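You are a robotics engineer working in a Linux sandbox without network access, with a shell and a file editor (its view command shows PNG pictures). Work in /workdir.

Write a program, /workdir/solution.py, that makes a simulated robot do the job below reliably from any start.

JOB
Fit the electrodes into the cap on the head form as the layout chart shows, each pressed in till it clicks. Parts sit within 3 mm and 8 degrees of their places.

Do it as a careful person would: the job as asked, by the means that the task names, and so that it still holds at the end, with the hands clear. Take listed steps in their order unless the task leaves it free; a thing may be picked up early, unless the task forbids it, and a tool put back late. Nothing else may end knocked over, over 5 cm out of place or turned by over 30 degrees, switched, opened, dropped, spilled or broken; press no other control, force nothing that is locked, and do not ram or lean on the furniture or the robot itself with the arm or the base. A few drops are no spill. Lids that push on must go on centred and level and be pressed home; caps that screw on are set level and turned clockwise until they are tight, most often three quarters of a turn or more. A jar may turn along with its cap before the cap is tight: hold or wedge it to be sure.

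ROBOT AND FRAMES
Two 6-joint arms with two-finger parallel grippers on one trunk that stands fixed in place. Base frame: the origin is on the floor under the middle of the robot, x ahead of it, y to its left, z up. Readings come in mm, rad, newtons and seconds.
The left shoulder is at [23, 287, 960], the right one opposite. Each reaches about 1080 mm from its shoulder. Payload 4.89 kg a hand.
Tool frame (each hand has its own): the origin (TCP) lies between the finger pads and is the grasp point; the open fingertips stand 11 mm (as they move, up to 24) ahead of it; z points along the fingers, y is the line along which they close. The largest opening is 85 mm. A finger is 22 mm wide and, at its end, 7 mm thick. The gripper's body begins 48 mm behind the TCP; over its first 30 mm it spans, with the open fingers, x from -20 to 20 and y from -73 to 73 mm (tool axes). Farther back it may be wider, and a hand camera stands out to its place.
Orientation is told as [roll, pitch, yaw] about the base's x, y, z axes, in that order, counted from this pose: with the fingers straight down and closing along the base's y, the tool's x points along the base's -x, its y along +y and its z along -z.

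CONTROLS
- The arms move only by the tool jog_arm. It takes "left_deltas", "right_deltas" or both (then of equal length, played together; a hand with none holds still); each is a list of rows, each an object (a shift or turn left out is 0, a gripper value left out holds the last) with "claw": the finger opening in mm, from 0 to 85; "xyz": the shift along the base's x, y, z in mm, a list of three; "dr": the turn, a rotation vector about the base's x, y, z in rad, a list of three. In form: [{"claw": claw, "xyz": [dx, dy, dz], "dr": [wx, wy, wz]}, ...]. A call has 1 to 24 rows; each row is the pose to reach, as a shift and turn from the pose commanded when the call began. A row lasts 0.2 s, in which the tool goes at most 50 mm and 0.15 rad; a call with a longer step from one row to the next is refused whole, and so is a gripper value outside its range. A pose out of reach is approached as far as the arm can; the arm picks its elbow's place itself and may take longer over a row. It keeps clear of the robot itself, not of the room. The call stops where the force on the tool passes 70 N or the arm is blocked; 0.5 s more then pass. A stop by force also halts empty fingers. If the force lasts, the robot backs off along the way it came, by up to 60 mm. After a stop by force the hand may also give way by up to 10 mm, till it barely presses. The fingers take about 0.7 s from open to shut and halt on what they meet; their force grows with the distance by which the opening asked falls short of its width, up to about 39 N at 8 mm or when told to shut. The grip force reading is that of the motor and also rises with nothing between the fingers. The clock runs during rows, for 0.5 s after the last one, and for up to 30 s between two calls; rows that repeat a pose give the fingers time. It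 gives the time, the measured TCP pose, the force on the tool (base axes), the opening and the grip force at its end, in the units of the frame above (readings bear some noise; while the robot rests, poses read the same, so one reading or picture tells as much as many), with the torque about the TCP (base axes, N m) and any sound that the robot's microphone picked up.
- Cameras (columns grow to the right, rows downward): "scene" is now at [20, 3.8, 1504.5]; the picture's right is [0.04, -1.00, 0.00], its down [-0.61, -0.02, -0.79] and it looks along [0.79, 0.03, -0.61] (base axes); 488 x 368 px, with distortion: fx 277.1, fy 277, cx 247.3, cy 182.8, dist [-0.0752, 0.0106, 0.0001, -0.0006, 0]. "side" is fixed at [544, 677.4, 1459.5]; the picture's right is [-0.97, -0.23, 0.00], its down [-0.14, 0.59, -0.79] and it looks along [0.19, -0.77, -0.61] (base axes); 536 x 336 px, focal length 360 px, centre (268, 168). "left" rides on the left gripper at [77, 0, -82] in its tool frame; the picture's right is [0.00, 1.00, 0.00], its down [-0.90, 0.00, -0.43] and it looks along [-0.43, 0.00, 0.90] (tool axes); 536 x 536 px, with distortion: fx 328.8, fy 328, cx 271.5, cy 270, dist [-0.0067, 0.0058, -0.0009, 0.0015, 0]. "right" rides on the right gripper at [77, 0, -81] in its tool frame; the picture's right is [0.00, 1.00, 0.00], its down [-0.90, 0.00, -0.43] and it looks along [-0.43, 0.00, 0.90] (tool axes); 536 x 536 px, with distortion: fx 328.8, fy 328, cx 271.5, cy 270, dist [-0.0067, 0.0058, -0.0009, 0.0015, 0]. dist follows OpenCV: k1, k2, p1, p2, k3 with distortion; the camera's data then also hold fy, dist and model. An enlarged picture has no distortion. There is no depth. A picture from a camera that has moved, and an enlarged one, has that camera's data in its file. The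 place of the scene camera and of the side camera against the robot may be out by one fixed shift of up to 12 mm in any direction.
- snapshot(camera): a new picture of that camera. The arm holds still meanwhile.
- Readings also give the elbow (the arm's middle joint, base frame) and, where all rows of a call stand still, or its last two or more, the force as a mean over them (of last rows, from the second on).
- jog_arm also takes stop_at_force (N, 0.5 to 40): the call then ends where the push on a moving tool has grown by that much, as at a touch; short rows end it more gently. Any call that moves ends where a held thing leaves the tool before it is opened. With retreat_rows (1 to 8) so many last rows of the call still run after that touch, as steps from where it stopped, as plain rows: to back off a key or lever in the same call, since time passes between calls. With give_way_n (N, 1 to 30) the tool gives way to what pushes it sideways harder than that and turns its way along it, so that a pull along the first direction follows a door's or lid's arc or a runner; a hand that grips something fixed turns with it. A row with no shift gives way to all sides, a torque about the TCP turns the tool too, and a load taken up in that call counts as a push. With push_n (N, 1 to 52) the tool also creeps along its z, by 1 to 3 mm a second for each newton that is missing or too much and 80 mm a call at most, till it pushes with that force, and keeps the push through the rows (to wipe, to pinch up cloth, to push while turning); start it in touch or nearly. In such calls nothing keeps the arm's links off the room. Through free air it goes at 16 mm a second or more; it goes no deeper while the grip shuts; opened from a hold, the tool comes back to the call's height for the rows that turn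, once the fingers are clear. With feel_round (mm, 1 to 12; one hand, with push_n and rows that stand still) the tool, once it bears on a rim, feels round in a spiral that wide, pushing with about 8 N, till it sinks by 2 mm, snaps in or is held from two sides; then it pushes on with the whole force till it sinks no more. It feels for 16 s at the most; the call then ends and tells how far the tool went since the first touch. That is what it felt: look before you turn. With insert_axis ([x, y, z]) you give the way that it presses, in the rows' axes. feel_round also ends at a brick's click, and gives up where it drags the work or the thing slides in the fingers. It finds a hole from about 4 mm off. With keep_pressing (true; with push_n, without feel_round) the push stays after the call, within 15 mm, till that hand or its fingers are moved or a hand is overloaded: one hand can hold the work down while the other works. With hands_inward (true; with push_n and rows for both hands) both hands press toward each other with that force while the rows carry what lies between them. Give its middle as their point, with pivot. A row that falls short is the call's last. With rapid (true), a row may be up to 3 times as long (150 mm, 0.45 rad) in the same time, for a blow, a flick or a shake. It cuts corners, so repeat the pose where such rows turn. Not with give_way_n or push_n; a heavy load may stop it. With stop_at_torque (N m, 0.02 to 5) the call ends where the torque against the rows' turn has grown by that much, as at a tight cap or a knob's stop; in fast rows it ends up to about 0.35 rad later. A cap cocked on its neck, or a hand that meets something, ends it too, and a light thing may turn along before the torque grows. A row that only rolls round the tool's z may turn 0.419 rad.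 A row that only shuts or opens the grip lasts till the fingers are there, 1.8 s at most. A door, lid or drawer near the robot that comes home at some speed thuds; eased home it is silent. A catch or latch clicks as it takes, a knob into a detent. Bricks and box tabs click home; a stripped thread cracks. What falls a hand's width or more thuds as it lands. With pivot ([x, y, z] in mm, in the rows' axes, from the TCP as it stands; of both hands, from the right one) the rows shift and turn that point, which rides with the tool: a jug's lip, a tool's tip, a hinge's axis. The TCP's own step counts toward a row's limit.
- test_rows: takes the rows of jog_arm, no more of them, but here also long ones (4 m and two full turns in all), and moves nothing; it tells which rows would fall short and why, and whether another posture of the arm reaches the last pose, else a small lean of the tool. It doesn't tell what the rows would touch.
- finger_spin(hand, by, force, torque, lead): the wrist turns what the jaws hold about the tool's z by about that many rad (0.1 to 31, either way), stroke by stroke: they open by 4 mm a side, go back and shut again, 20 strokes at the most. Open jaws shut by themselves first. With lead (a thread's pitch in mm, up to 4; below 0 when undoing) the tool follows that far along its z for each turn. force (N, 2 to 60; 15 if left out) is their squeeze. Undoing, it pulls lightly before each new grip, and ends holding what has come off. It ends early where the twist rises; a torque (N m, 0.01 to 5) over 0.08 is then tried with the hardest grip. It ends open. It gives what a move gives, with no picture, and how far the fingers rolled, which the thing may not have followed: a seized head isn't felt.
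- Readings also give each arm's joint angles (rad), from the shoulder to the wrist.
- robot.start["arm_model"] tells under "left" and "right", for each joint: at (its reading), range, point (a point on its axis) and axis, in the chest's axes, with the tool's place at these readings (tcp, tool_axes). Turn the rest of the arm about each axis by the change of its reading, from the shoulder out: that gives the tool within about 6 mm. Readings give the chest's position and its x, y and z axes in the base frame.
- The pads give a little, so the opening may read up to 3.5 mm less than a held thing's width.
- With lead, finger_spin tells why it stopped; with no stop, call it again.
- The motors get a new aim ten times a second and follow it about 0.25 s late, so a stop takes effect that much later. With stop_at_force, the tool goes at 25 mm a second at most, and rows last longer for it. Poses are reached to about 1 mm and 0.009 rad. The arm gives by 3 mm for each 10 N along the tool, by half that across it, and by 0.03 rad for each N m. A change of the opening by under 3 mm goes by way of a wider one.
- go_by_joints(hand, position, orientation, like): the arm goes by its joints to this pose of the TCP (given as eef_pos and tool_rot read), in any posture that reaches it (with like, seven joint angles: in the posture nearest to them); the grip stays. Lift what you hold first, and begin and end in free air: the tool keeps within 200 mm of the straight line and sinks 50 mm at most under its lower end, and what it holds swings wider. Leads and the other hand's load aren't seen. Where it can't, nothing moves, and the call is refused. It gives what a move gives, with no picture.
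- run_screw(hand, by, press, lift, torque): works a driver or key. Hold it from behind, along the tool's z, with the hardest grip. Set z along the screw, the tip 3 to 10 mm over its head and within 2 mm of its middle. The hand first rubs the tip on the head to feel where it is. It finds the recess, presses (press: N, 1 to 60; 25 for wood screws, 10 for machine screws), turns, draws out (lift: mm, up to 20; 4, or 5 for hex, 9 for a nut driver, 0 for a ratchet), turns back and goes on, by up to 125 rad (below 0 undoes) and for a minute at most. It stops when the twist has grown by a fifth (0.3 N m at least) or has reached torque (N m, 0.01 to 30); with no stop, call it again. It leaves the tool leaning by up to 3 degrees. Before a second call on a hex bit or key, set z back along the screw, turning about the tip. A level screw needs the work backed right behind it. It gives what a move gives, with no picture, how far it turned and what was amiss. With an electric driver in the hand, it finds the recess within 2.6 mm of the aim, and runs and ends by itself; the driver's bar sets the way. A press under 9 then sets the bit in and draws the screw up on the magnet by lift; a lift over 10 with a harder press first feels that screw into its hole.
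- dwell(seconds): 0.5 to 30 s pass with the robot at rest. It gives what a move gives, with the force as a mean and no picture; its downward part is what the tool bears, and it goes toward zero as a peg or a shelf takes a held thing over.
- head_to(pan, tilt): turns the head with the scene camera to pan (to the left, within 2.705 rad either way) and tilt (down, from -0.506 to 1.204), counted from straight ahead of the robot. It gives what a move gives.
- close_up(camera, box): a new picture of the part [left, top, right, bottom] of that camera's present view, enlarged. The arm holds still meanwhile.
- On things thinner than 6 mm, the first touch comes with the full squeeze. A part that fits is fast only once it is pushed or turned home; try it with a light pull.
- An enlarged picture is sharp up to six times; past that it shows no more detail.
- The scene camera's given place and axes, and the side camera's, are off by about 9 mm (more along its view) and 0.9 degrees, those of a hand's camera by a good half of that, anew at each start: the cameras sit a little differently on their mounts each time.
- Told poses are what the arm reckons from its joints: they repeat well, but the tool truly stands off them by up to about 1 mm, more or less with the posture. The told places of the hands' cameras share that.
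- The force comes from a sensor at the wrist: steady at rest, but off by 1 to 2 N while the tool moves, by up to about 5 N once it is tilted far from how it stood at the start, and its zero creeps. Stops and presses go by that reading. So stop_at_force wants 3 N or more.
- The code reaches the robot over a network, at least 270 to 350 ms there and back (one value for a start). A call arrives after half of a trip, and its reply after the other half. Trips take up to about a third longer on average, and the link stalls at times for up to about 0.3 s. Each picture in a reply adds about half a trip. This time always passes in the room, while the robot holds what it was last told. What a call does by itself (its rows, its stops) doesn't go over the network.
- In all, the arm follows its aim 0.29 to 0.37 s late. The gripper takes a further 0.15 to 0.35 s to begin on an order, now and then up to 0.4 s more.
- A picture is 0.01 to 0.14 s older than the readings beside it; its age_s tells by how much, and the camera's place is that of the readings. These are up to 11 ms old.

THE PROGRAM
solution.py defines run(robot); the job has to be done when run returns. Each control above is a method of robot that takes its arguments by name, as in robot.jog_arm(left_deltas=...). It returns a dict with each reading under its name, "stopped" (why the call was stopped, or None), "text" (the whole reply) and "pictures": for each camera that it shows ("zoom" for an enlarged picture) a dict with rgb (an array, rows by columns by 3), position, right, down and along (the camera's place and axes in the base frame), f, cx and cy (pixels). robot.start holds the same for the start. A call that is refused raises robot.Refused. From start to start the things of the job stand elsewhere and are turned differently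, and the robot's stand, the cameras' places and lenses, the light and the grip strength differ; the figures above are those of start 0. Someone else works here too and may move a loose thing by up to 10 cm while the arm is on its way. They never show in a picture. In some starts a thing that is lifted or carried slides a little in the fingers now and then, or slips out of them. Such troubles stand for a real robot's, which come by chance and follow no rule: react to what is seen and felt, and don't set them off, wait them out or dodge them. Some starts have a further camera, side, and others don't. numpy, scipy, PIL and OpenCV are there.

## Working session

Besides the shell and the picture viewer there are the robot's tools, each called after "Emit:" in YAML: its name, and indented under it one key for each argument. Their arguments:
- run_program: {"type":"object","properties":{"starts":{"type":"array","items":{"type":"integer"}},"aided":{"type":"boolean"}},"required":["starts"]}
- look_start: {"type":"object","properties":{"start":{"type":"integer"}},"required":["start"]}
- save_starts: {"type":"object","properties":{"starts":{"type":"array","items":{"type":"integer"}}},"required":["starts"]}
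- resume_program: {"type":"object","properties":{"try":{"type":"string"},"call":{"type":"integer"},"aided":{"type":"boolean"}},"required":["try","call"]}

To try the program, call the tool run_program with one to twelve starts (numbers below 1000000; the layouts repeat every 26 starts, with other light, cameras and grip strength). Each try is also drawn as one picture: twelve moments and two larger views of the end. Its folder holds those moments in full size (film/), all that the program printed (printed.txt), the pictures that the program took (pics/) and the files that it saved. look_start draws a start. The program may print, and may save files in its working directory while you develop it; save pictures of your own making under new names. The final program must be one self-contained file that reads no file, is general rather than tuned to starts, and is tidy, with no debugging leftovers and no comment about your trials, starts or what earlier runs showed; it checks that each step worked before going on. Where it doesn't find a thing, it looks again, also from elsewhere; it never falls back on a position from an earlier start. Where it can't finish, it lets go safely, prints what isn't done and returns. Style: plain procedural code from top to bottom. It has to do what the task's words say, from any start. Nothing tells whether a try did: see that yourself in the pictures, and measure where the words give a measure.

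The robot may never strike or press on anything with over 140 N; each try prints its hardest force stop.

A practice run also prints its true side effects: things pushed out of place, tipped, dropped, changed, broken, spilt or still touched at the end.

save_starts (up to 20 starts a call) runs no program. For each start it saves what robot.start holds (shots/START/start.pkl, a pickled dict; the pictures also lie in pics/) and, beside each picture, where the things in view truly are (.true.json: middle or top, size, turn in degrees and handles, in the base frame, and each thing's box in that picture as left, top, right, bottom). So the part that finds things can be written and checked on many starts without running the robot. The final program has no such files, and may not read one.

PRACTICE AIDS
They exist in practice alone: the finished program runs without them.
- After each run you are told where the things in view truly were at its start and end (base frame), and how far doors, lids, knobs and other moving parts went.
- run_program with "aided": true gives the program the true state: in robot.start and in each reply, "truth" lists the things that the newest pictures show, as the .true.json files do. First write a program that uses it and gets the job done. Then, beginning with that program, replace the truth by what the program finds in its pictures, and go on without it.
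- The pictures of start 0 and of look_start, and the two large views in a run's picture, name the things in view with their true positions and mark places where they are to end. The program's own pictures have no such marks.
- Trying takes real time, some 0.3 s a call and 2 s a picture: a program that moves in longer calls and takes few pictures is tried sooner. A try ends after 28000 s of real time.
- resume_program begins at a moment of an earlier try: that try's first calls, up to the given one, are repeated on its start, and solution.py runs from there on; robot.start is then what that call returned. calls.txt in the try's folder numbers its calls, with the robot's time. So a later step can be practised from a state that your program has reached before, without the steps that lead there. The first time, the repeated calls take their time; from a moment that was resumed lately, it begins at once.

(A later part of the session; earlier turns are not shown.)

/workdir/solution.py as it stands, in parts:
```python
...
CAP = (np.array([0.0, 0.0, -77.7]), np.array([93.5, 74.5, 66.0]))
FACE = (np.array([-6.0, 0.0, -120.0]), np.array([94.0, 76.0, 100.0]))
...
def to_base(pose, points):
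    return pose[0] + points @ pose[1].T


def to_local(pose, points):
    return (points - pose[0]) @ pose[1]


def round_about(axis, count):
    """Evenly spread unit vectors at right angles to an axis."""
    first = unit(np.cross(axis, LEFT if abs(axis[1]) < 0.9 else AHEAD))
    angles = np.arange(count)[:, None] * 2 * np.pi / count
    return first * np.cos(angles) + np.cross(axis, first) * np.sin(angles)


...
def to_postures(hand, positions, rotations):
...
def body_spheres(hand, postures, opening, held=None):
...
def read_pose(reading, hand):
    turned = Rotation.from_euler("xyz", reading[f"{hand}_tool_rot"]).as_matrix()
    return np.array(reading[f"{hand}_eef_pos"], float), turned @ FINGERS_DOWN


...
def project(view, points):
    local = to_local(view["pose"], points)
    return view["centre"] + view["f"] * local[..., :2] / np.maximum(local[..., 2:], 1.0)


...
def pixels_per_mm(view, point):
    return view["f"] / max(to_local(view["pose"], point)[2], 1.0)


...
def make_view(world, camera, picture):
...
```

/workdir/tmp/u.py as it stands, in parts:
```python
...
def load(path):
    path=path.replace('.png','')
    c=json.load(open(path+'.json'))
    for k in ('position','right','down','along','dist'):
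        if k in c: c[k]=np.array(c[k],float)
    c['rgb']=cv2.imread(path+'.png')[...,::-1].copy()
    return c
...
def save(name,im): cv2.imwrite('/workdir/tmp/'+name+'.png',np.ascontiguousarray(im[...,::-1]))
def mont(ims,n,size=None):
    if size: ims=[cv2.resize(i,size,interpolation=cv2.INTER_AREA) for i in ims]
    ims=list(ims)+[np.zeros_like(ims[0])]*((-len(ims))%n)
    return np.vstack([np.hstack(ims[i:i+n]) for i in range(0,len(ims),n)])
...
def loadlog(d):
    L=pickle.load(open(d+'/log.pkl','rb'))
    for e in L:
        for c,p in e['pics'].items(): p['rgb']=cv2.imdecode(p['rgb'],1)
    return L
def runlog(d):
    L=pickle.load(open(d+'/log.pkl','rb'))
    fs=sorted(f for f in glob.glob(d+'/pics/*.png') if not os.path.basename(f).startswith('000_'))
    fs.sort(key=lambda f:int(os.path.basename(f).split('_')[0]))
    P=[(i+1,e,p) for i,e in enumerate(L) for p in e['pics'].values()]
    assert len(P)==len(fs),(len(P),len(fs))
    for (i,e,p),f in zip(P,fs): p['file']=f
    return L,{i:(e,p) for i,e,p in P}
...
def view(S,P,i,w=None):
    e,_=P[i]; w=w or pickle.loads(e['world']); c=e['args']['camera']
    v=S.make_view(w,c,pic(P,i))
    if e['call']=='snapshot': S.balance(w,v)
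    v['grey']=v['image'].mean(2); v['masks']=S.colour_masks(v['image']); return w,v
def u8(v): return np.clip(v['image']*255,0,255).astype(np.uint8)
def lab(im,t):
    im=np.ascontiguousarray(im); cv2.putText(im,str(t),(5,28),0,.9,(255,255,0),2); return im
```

```bash
cd /workdir && cat > tmp/v1.py <<'E'
import sys; sys.path.insert(0,'tmp')
from u import *
ims=[]
for d in ('007_start4','007_start8','007_start17'):
    fs=sorted(glob.glob(f'runs/{d}/pics/*_left.png')+glob.glob(f'runs/{d}/pics/*_right.png'))
    fs=[f for f in fs if '000_' not in f]
    print(d,[os.path.basename(f) for f in fs])
    ims+=[lab(cv2.imread(f)[...,::-1],d[9:]+' '+os.path.basename(f)[:5]) for f in fs][-4:]
save('a',mont(ims,4,(450,450)))
E
python3 tmp/v1.py
```

```text
007_start4 []
007_start8 ['009_left.png', '014_left.png', '036_left.png', '038_left.png', '045_right.png', '070_right.png', '073_right.png']
007_start17 ['009_left.png', '014_left.png', '037_left.png', '039_left.png', '044_right.png', '071_right.png', '073_right.png']
```

View /workdir/tmp/a.png

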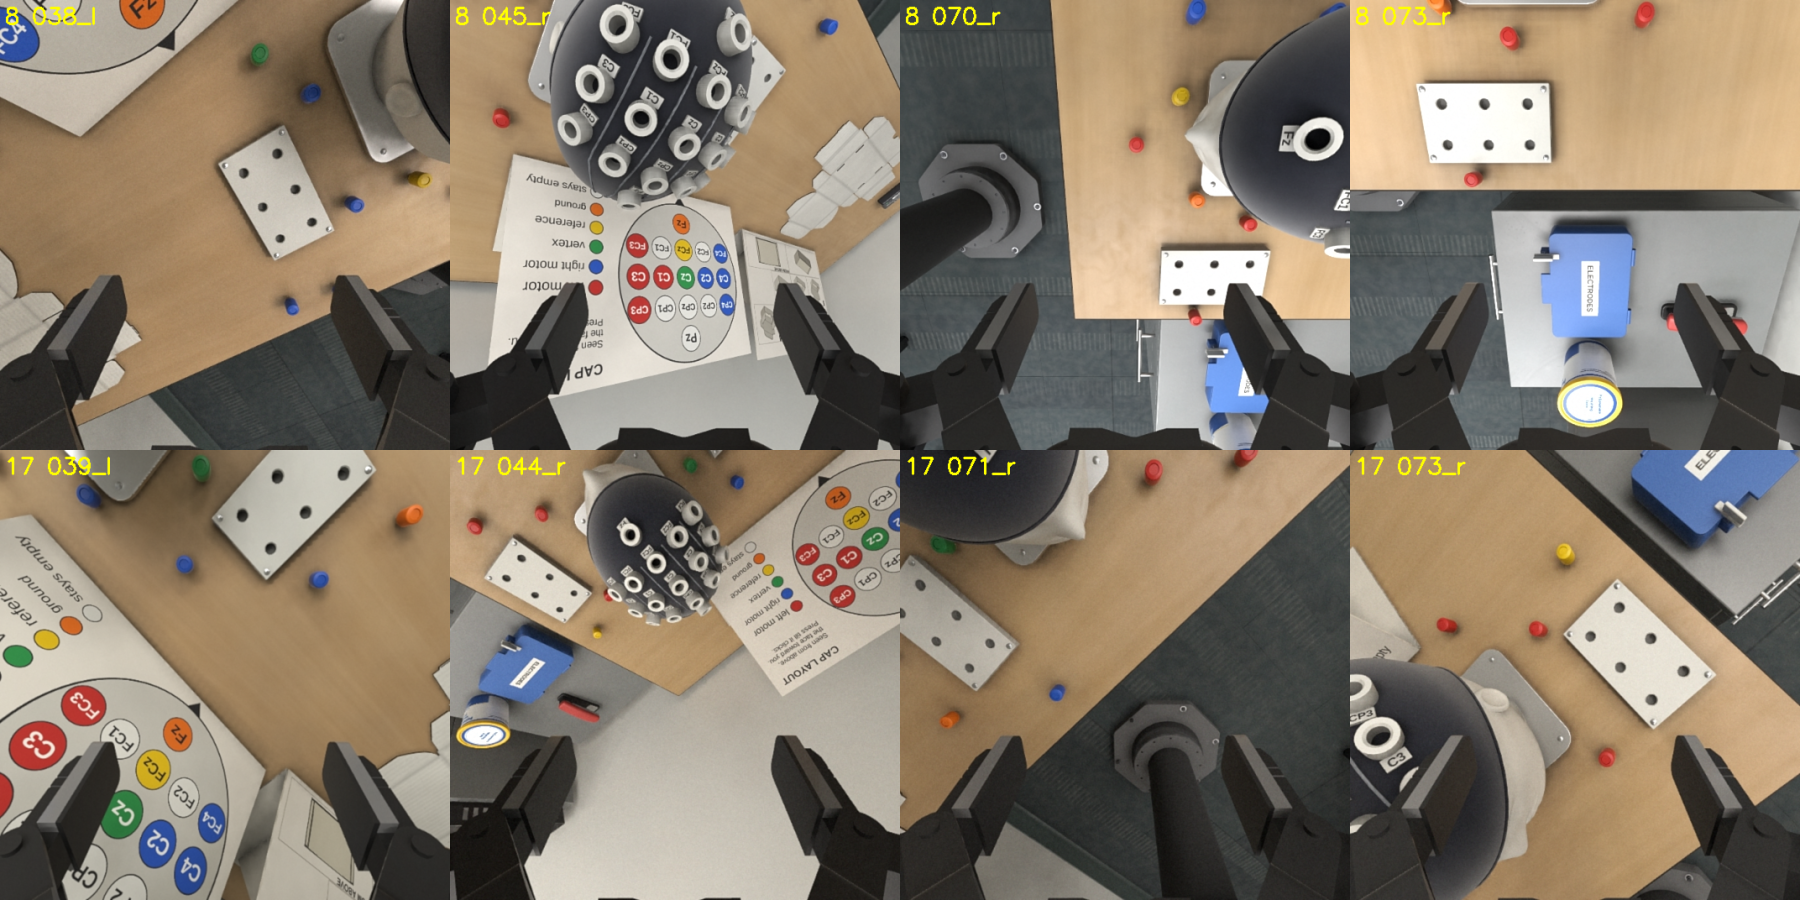

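```bash
cd /workdir && cat > tmp/v2.py <<'E'
import sys; sys.path.insert(0,'tmp'); sys.path.insert(0,'.')
from u import *
import solution as S
ims=[]
for d in ('007_start8','007_start17'):
    L,P=runlog('runs/'+d); W=pickle.load(open(f'runs/{d}/world.pkl','rb'))
    for i,(e,p) in P.items():
        if e['call']=='snapshot' and e['args']['camera']!='scene':
            w,v=view(S,P,i,dict(W))
            im=cv2.resize(u8(v),None,fx=2,fy=2,interpolation=cv2.INTER_CUBIC)
            ring=S.round_about(S.UP,48)
            ball=np.vstack([ring*np.cos(a)+S.UP*np.sin(a) for a in np.linspace(-1.5,1.5,31)])
            def hull(pts,col):
                px=S.project(v,S.to_base(W['head'],pts))*2+.5
                cv2.polylines(im,[cv2.convexHull(np.rint(px).astype(np.int32))],True,col,1,cv2.LINE_AA)
            hull(S.CAP[0]+ball*S.CAP[1],(255,0,0)); hull(S.FACE[0]+ball*S.FACE[1],(0,255,0)); hull(np.array([-96,0,-135])+22*ball,(0,255,255))
            hull(np.array([[x,y,-226] for x in(-88,88) for y in(-78,78)]),(255,0,255))
            c=S.project(v,S.to_base(W['head'],np.array([0,0,-150.])))*2
            c=np.clip(c,350,1072-350).astype(int)
            ims.append(lab(im[c[1]-350:c[1]+350,c[0]-350:c[0]+350],f'{d[9:]} {i}'))
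print(len(ims))
save('a',mont(ims,5,(400,400)))
E
python3 tmp/v2.py
```

```text
14
```

View /workdir/tmp/a.png

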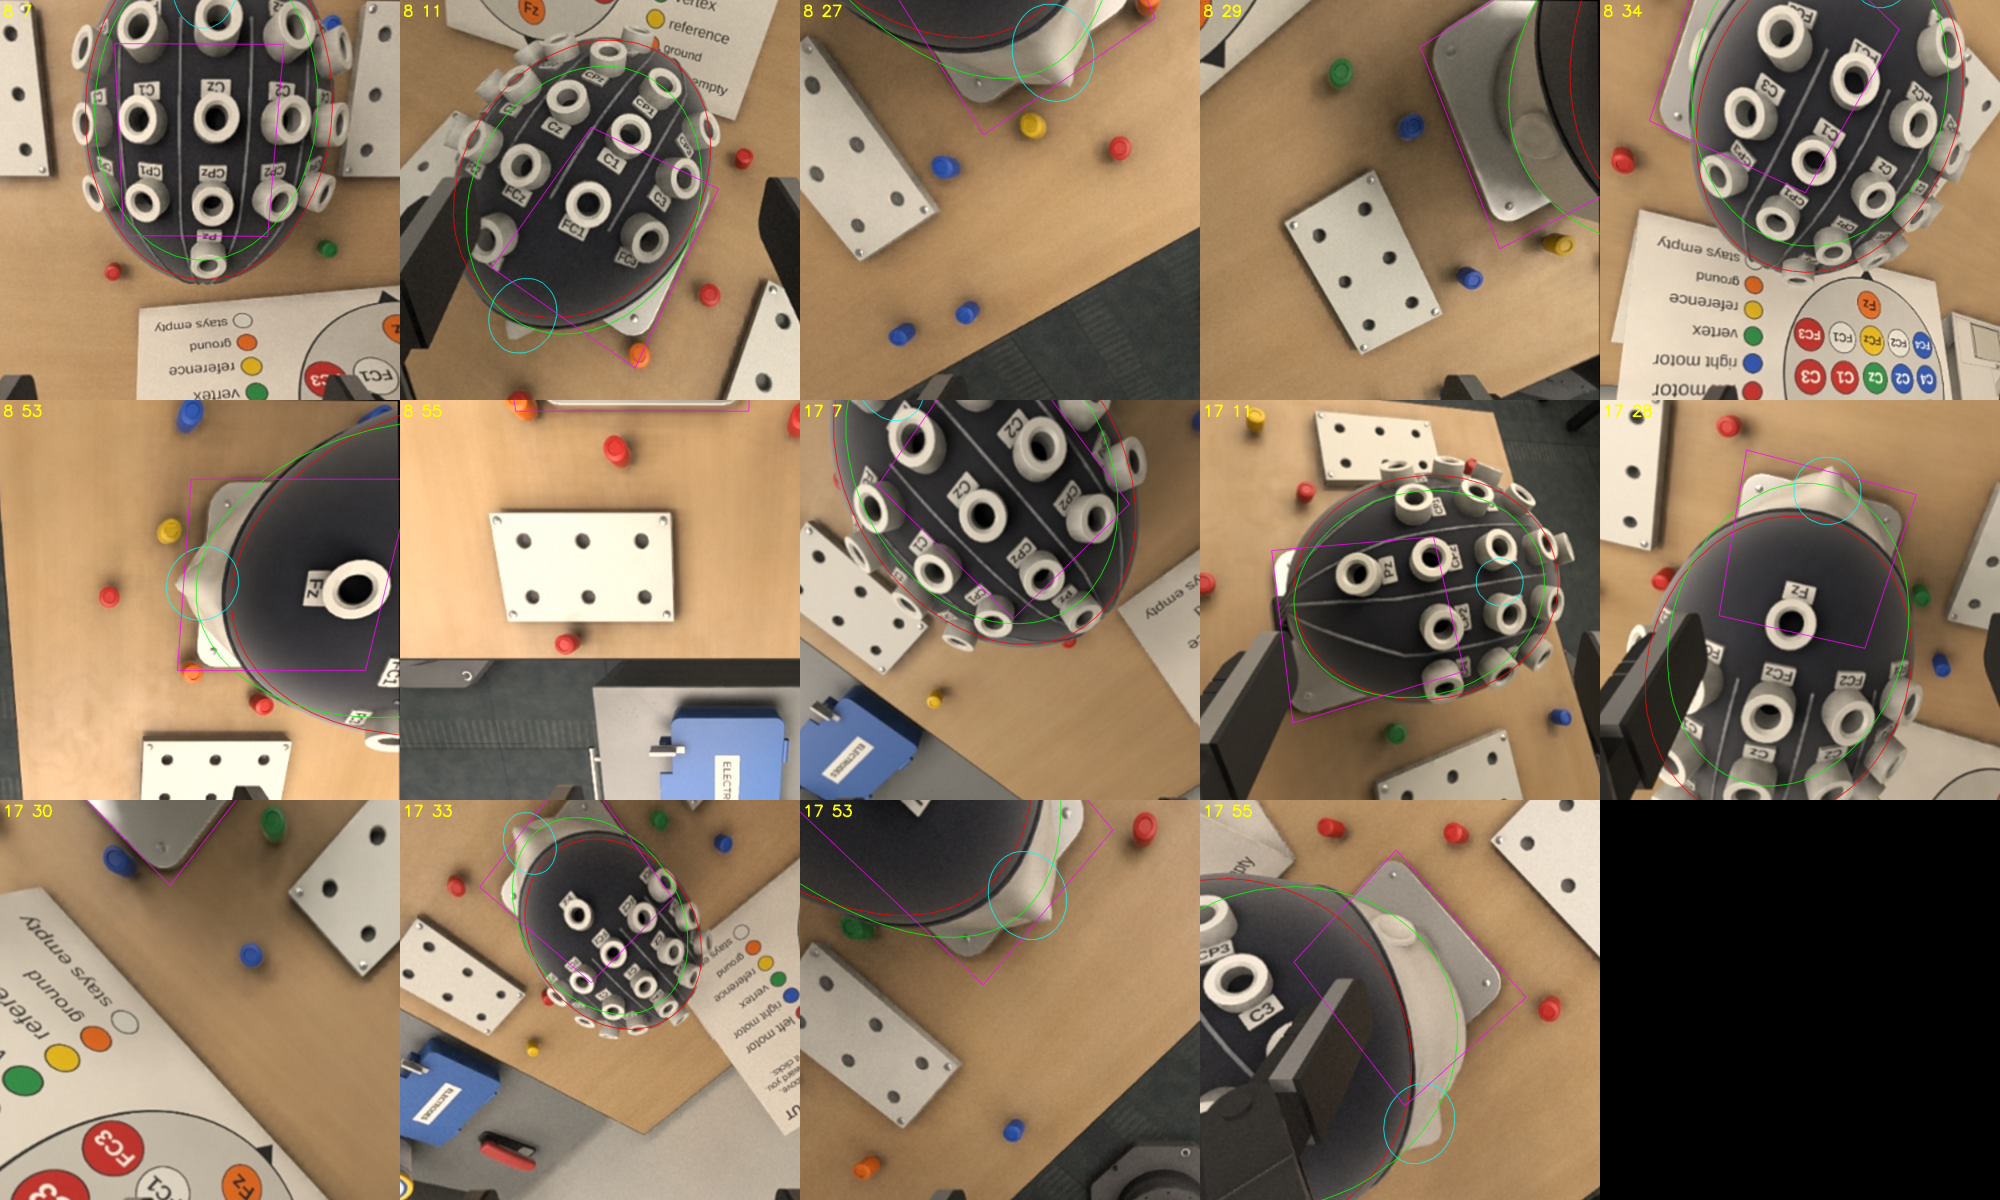

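```bash
cd /workdir && cat > tmp/v3.py <<'E'
import sys; sys.path.insert(0,'tmp'); sys.path.insert(0,'.')
from u import *
ims=[]
for d in ('005_start0','006_start0'):
    L=loadlog('runs/'+d)
    for i,e in enumerate(L):
        for c,p in e['pics'].items():
            if d[2]=='6' or i>=61:
                ims.append(lab(p['rgb'].copy(),f'{d[2]} {i} {c} {p["f"]:.0f}'))
print(len(ims))
save('a',mont(ims[:20],5,(400,400)))
E
python3 tmp/v3.py
```

```text
19
```

View /workdir/tmp/a.png

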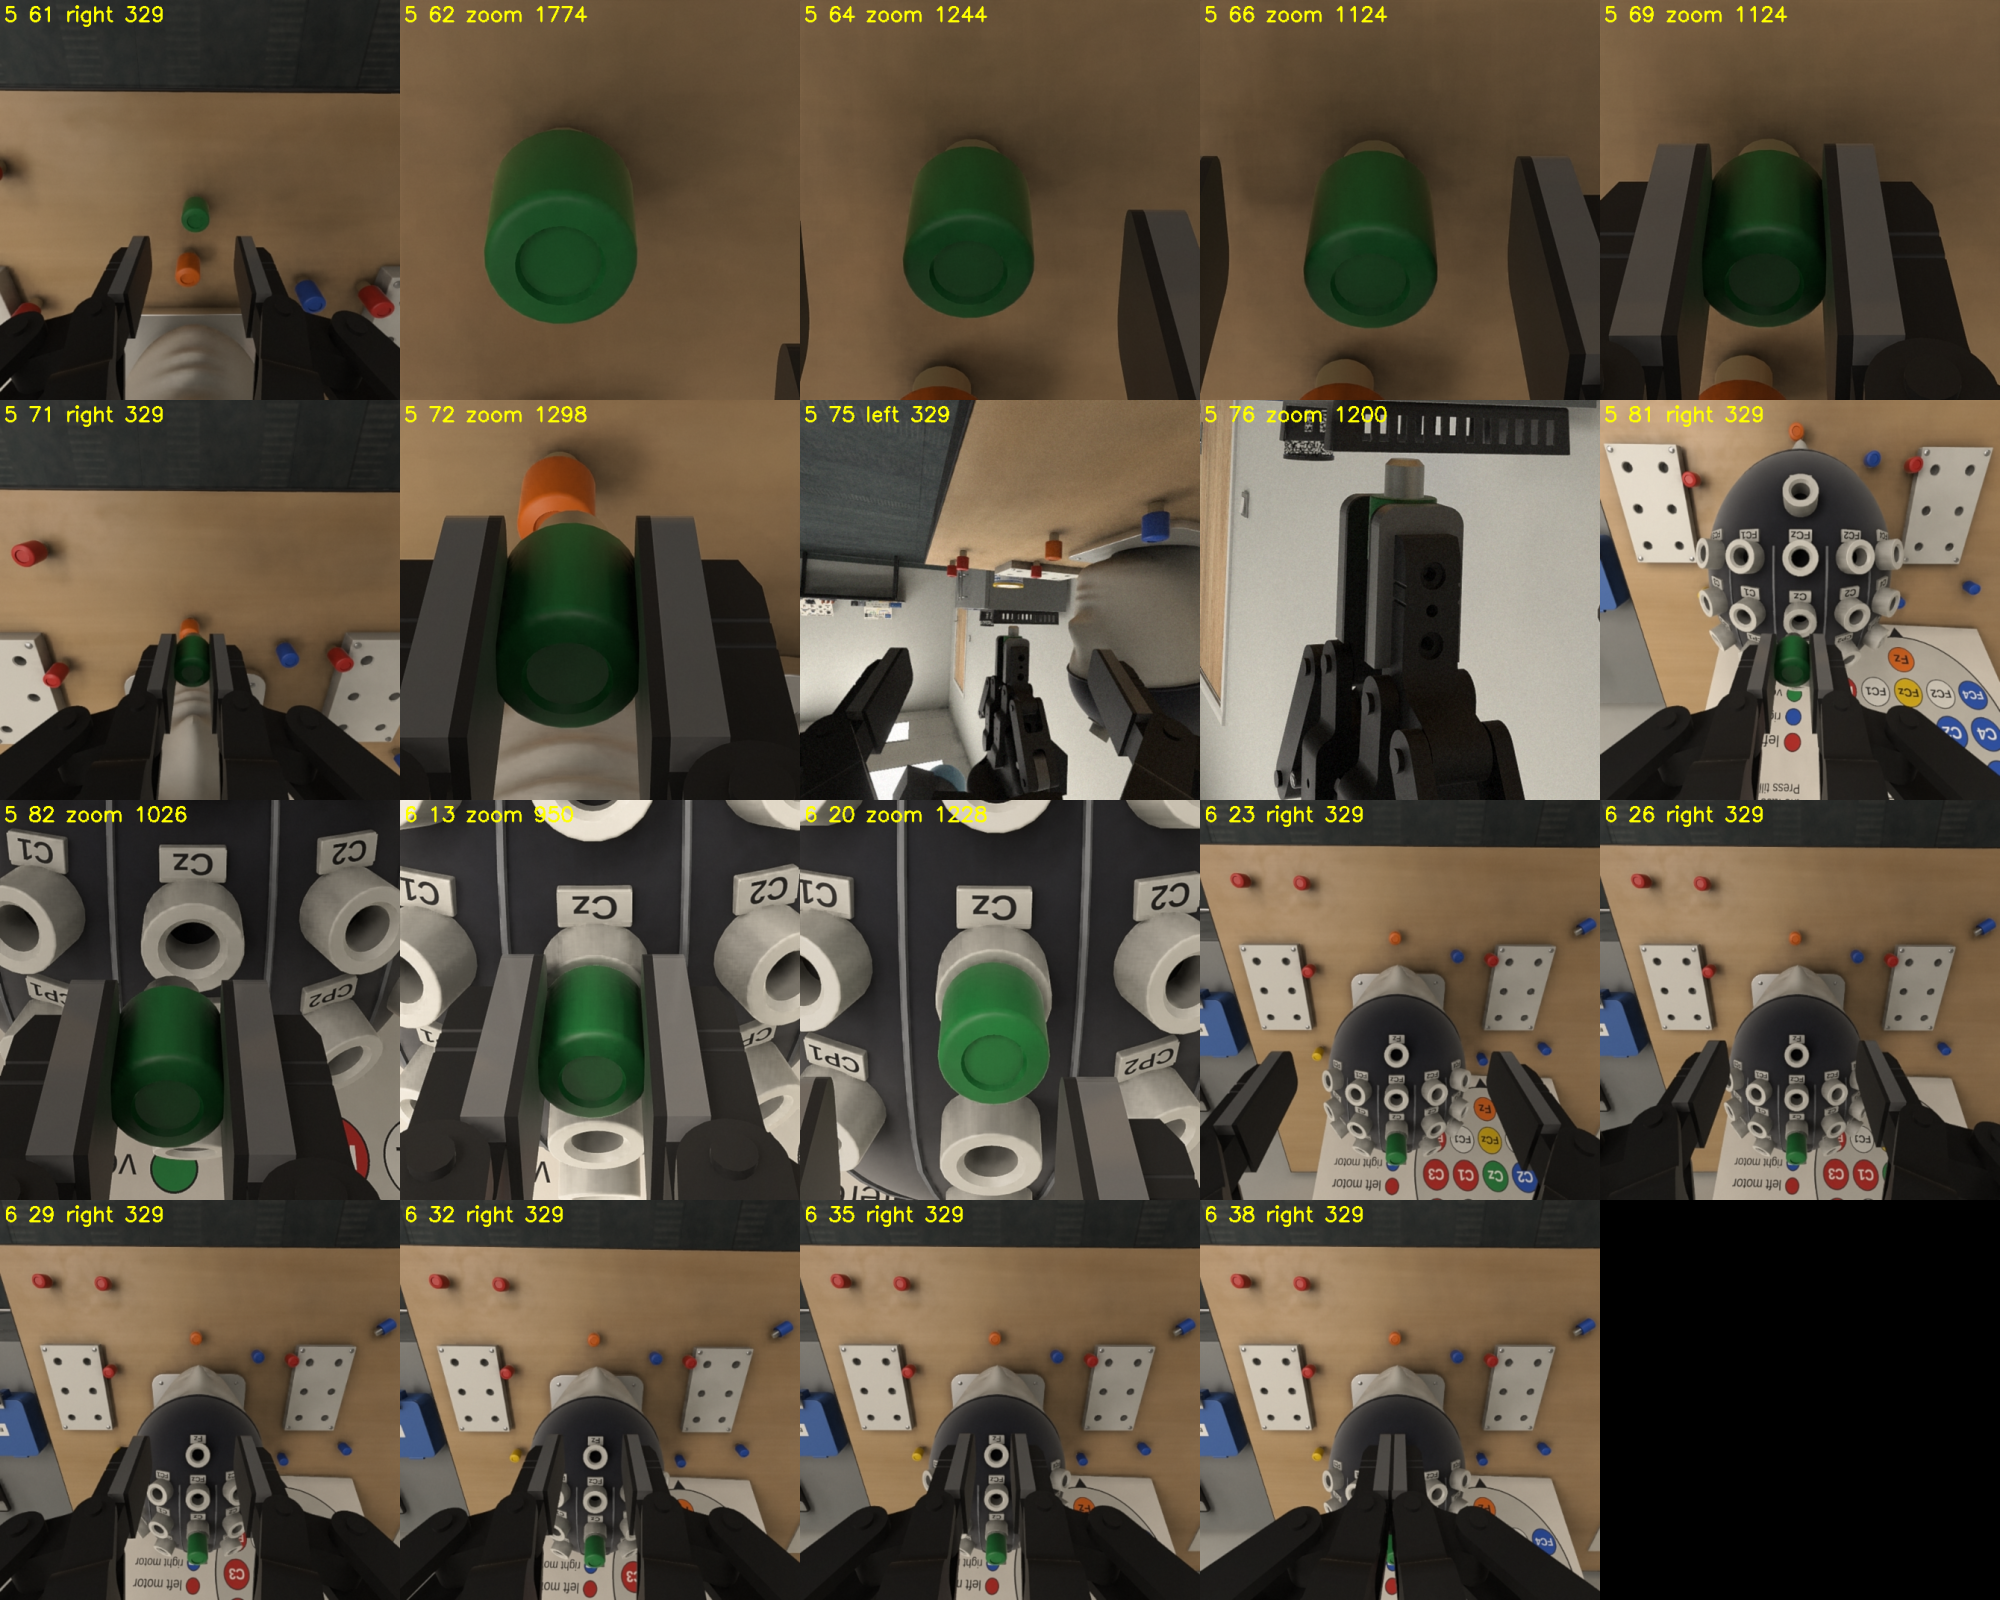

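```bash
cd /workdir && cat > tmp/v4.py <<'E'
import sys; sys.path.insert(0,'tmp'); sys.path.insert(0,'.')
from u import *
import solution as S
ims=[]
def draw(p,reading,hand,z=4,half=130):
    w={'gain':{'c':np.ones(3,np.float32)},'mount':{'c':np.zeros(6)}}
    v=S.make_view(w,'c',p)
    im=cv2.resize(np.uint8(np.clip(v['image'],0,1)**0.6*255),None,fx=z,fy=z,interpolation=cv2.INTER_CUBIC)
    pose=S.read_pose(reading,hand)
    c,r=S.body_spheres(hand,S.to_postures(hand,*pose),reading[hand+'_grip_width'])
    for q,rr in zip(c[0],r):
        if S.to_local(v['pose'],q)[2]<30: continue
        px=(S.project(v,q)+.5)*z
        cv2.circle(im,tuple(np.rint(px).astype(int)),int(rr*S.pixels_per_mm(v,q)*z),(255,255,0),1,cv2.LINE_AA)
    m=(S.project(v,S.to_base(pose,np.array([20,0,-90.])))*z).astype(int); h=int(half*S.pixels_per_mm(v,pose[0])*z*1.3)
    im=np.pad(im,((h,h),(h,h),(0,0)))
    return cv2.resize(im[m[1]:m[1]+2*h,m[0]:m[0]+2*h],(600,600))
for s in (0,3):
    st=pickle.load(open(f'shots/{s}/start.pkl','rb'))
    for cam in ('scene','side'):
        if cam in st['pictures']: ims.append(draw(st['pictures'][cam],st,'left'))
L=loadlog('runs/005_start0')
for i,e in enumerate(L):
    if 'left' in e['pics'] and i>70: ims.append(draw(e['pics']['left'],e,'right',half=110))
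ims=ims[:6]
save('a',mont(ims,3))
for s in range(26):
    T=json.load(open(f'shots/{s}/pics/000_scene.true.json'))['things']
    print(s,[(t['name'],t['centre'],t['yaw']) for t in T if 'electrode' not in t['name']])
E
python3 tmp/v4.py | cut -c1-200
```

```text
Traceback (most recent call last):
  File "/workdir/tmp/v4.py", line 24, in <module>
    if 'left' in e['pics'] and i>70: ims.append(draw(e['pics']['left'],e,'right',half=110))
                                                ~~~~^^^^^^^^^^^^^^^^^^^^^^^^^^^^^^^^^^^^^^
  File "/workdir/tmp/v4.py", line 9, in draw
    pose=S.read_pose(reading,hand)
  File "/workdir/solution.py", line 267, in read_pose
    turned = Rotation.from_euler("xyz", reading[f"{hand}_tool_rot"]).as_matrix()
                                        ~~~~~~~^^^^^^^^^^^^^^^^^^^^
KeyError: 'right_tool_rot'
```

View /workdir/tmp/a.png

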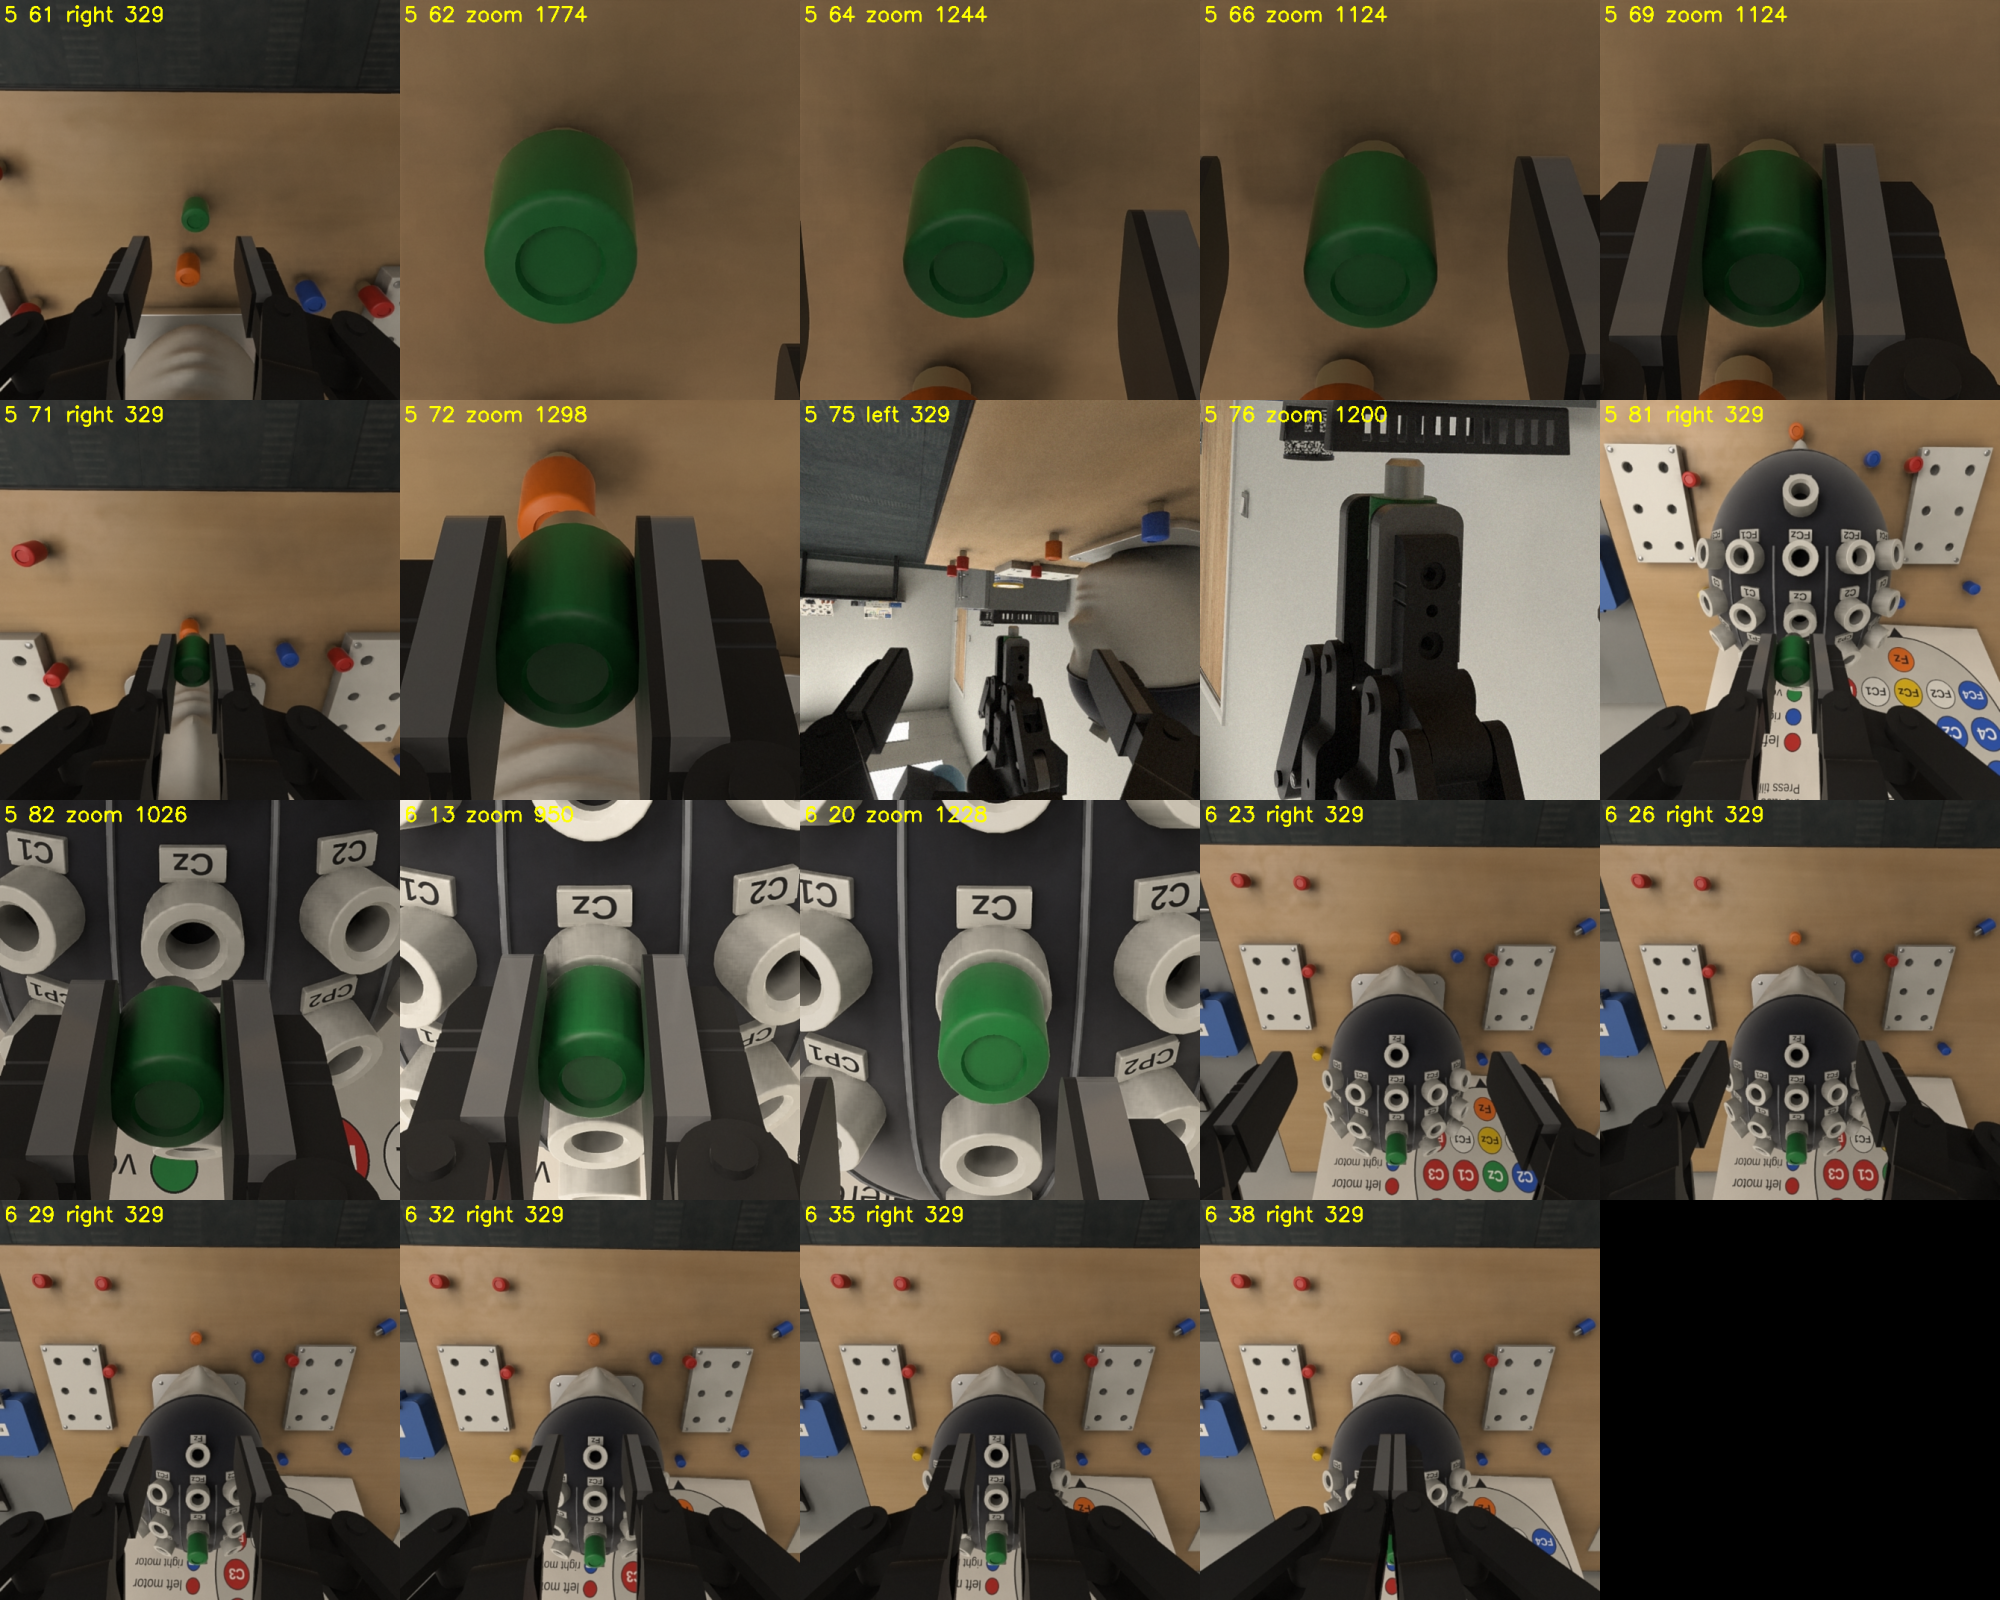

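```bash
cd /workdir && sed -i "s/draw(e\['pics'\]\['left'\],e,'right'/draw(e['pics']['left'],[q for q in L[:i] if 'right_tool_rot' in q][-1],'right'/" tmp/v4.py && python3 tmp/v4.py | cut -c1-200
```

```text
0 []
1 []
2 []
3 []
4 []
5 []
6 []
7 []
8 []
9 []
10 []
11 []
12 []
13 [('cap layout chart', [846.0, -30.0, 853.0], -137.0)]
14 []
15 []
16 []
17 []
18 []
19 []
20 []
21 []
22 []
23 []
24 []
25 []
```

View /workdir/tmp/a.png

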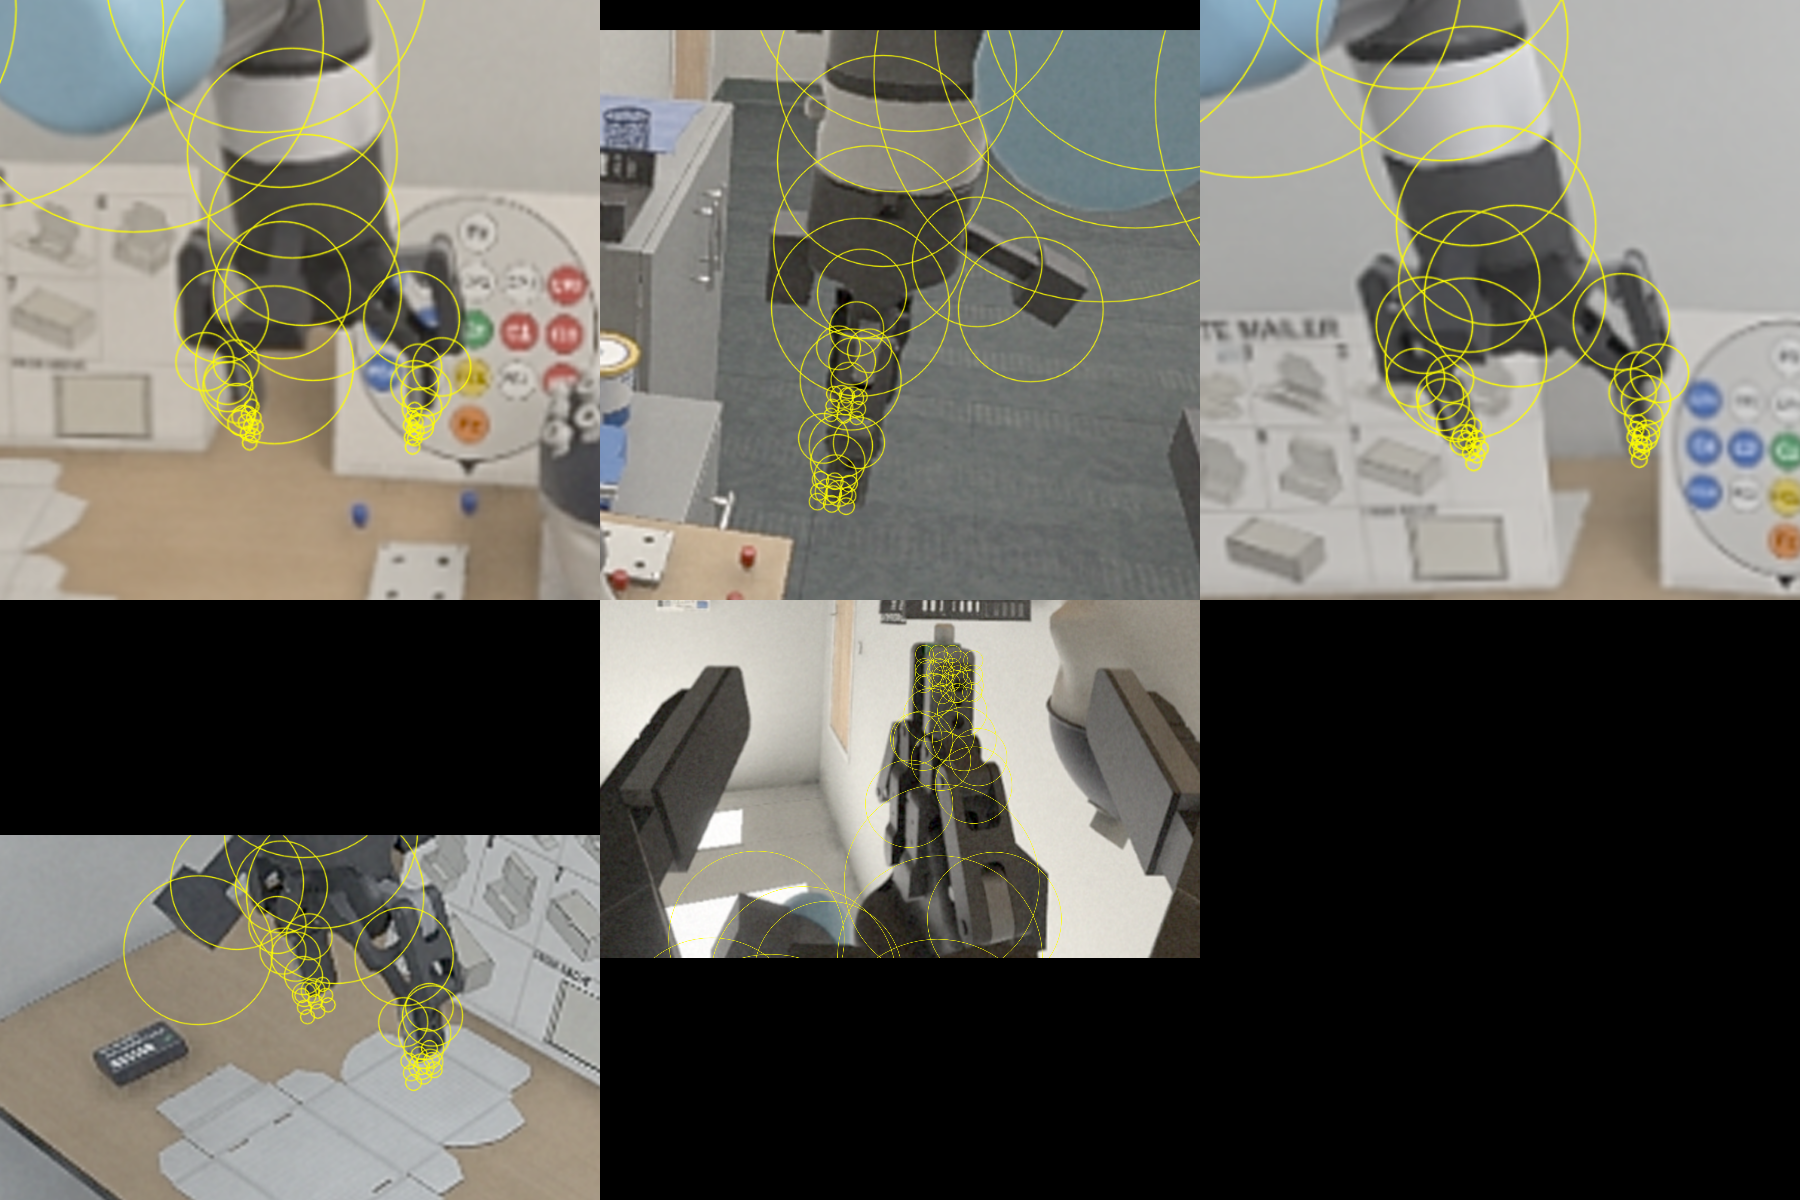

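```bash
cd /workdir && cat tmp/t2.py | head -40; python3 - <<'E'
import sys; sys.path.insert(0,'tmp')
from u import *
ims=[]
for s in range(26):
    im=cv2.imread(f'shots/{s}/pics/000_scene.png')[...,::-1]
    ims.append(lab(im[60:330],s))
save('b',mont(ims,4))
E
```

```text
import sys; sys.path.insert(0,'tmp'); sys.path.insert(0,'.')
from u import *
import solution as S, time
np.set_printoptions(precision=2,suppress=True)
for d,place in (('007_start4',(1028,558,953.4)),('007_start17',(844,293,953.4)),('007_start8',(744,254,953.4))):
    L,P=runlog('runs/'+d); w,v=view(S,P,4)
    r=S.search_head(v,[S.level_pose(place,np.arctan2(place[1],place[0])+y) for y in np.arange(-1.4, 1.41, 0.07)],50)
    print(d,[(round(a,2),round(float(S.yaw_of(b)),2)) for a,b in r[:6]], S.fit_holders(v,r[0][1],range(17),(3,2,1.5))[1], S.faces_backward(v,r[0][1]))
    for i in P:
        if i>5 and P[i][0]['call']=='close_up':
            w,v=view(S,P,i); t=time.time()
            sc,h=S.search_head(v,[S.level_pose(w['head'][0],S.yaw_of(w['head'])+y) for y in np.arange(-0.12, 0.13, 0.04)],40)[0]
            h,sh=S.fit_holders(v,h,range(17),(3,2,1.5,1,.6)); print((i,round(sc,2),round(float(sh),2),bool(S.faces_backward(v,h)),bool(S.faces_backward(v,(h[0],h[1]@np.diag([-1,-1,1]))))),end='')
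    print()
```

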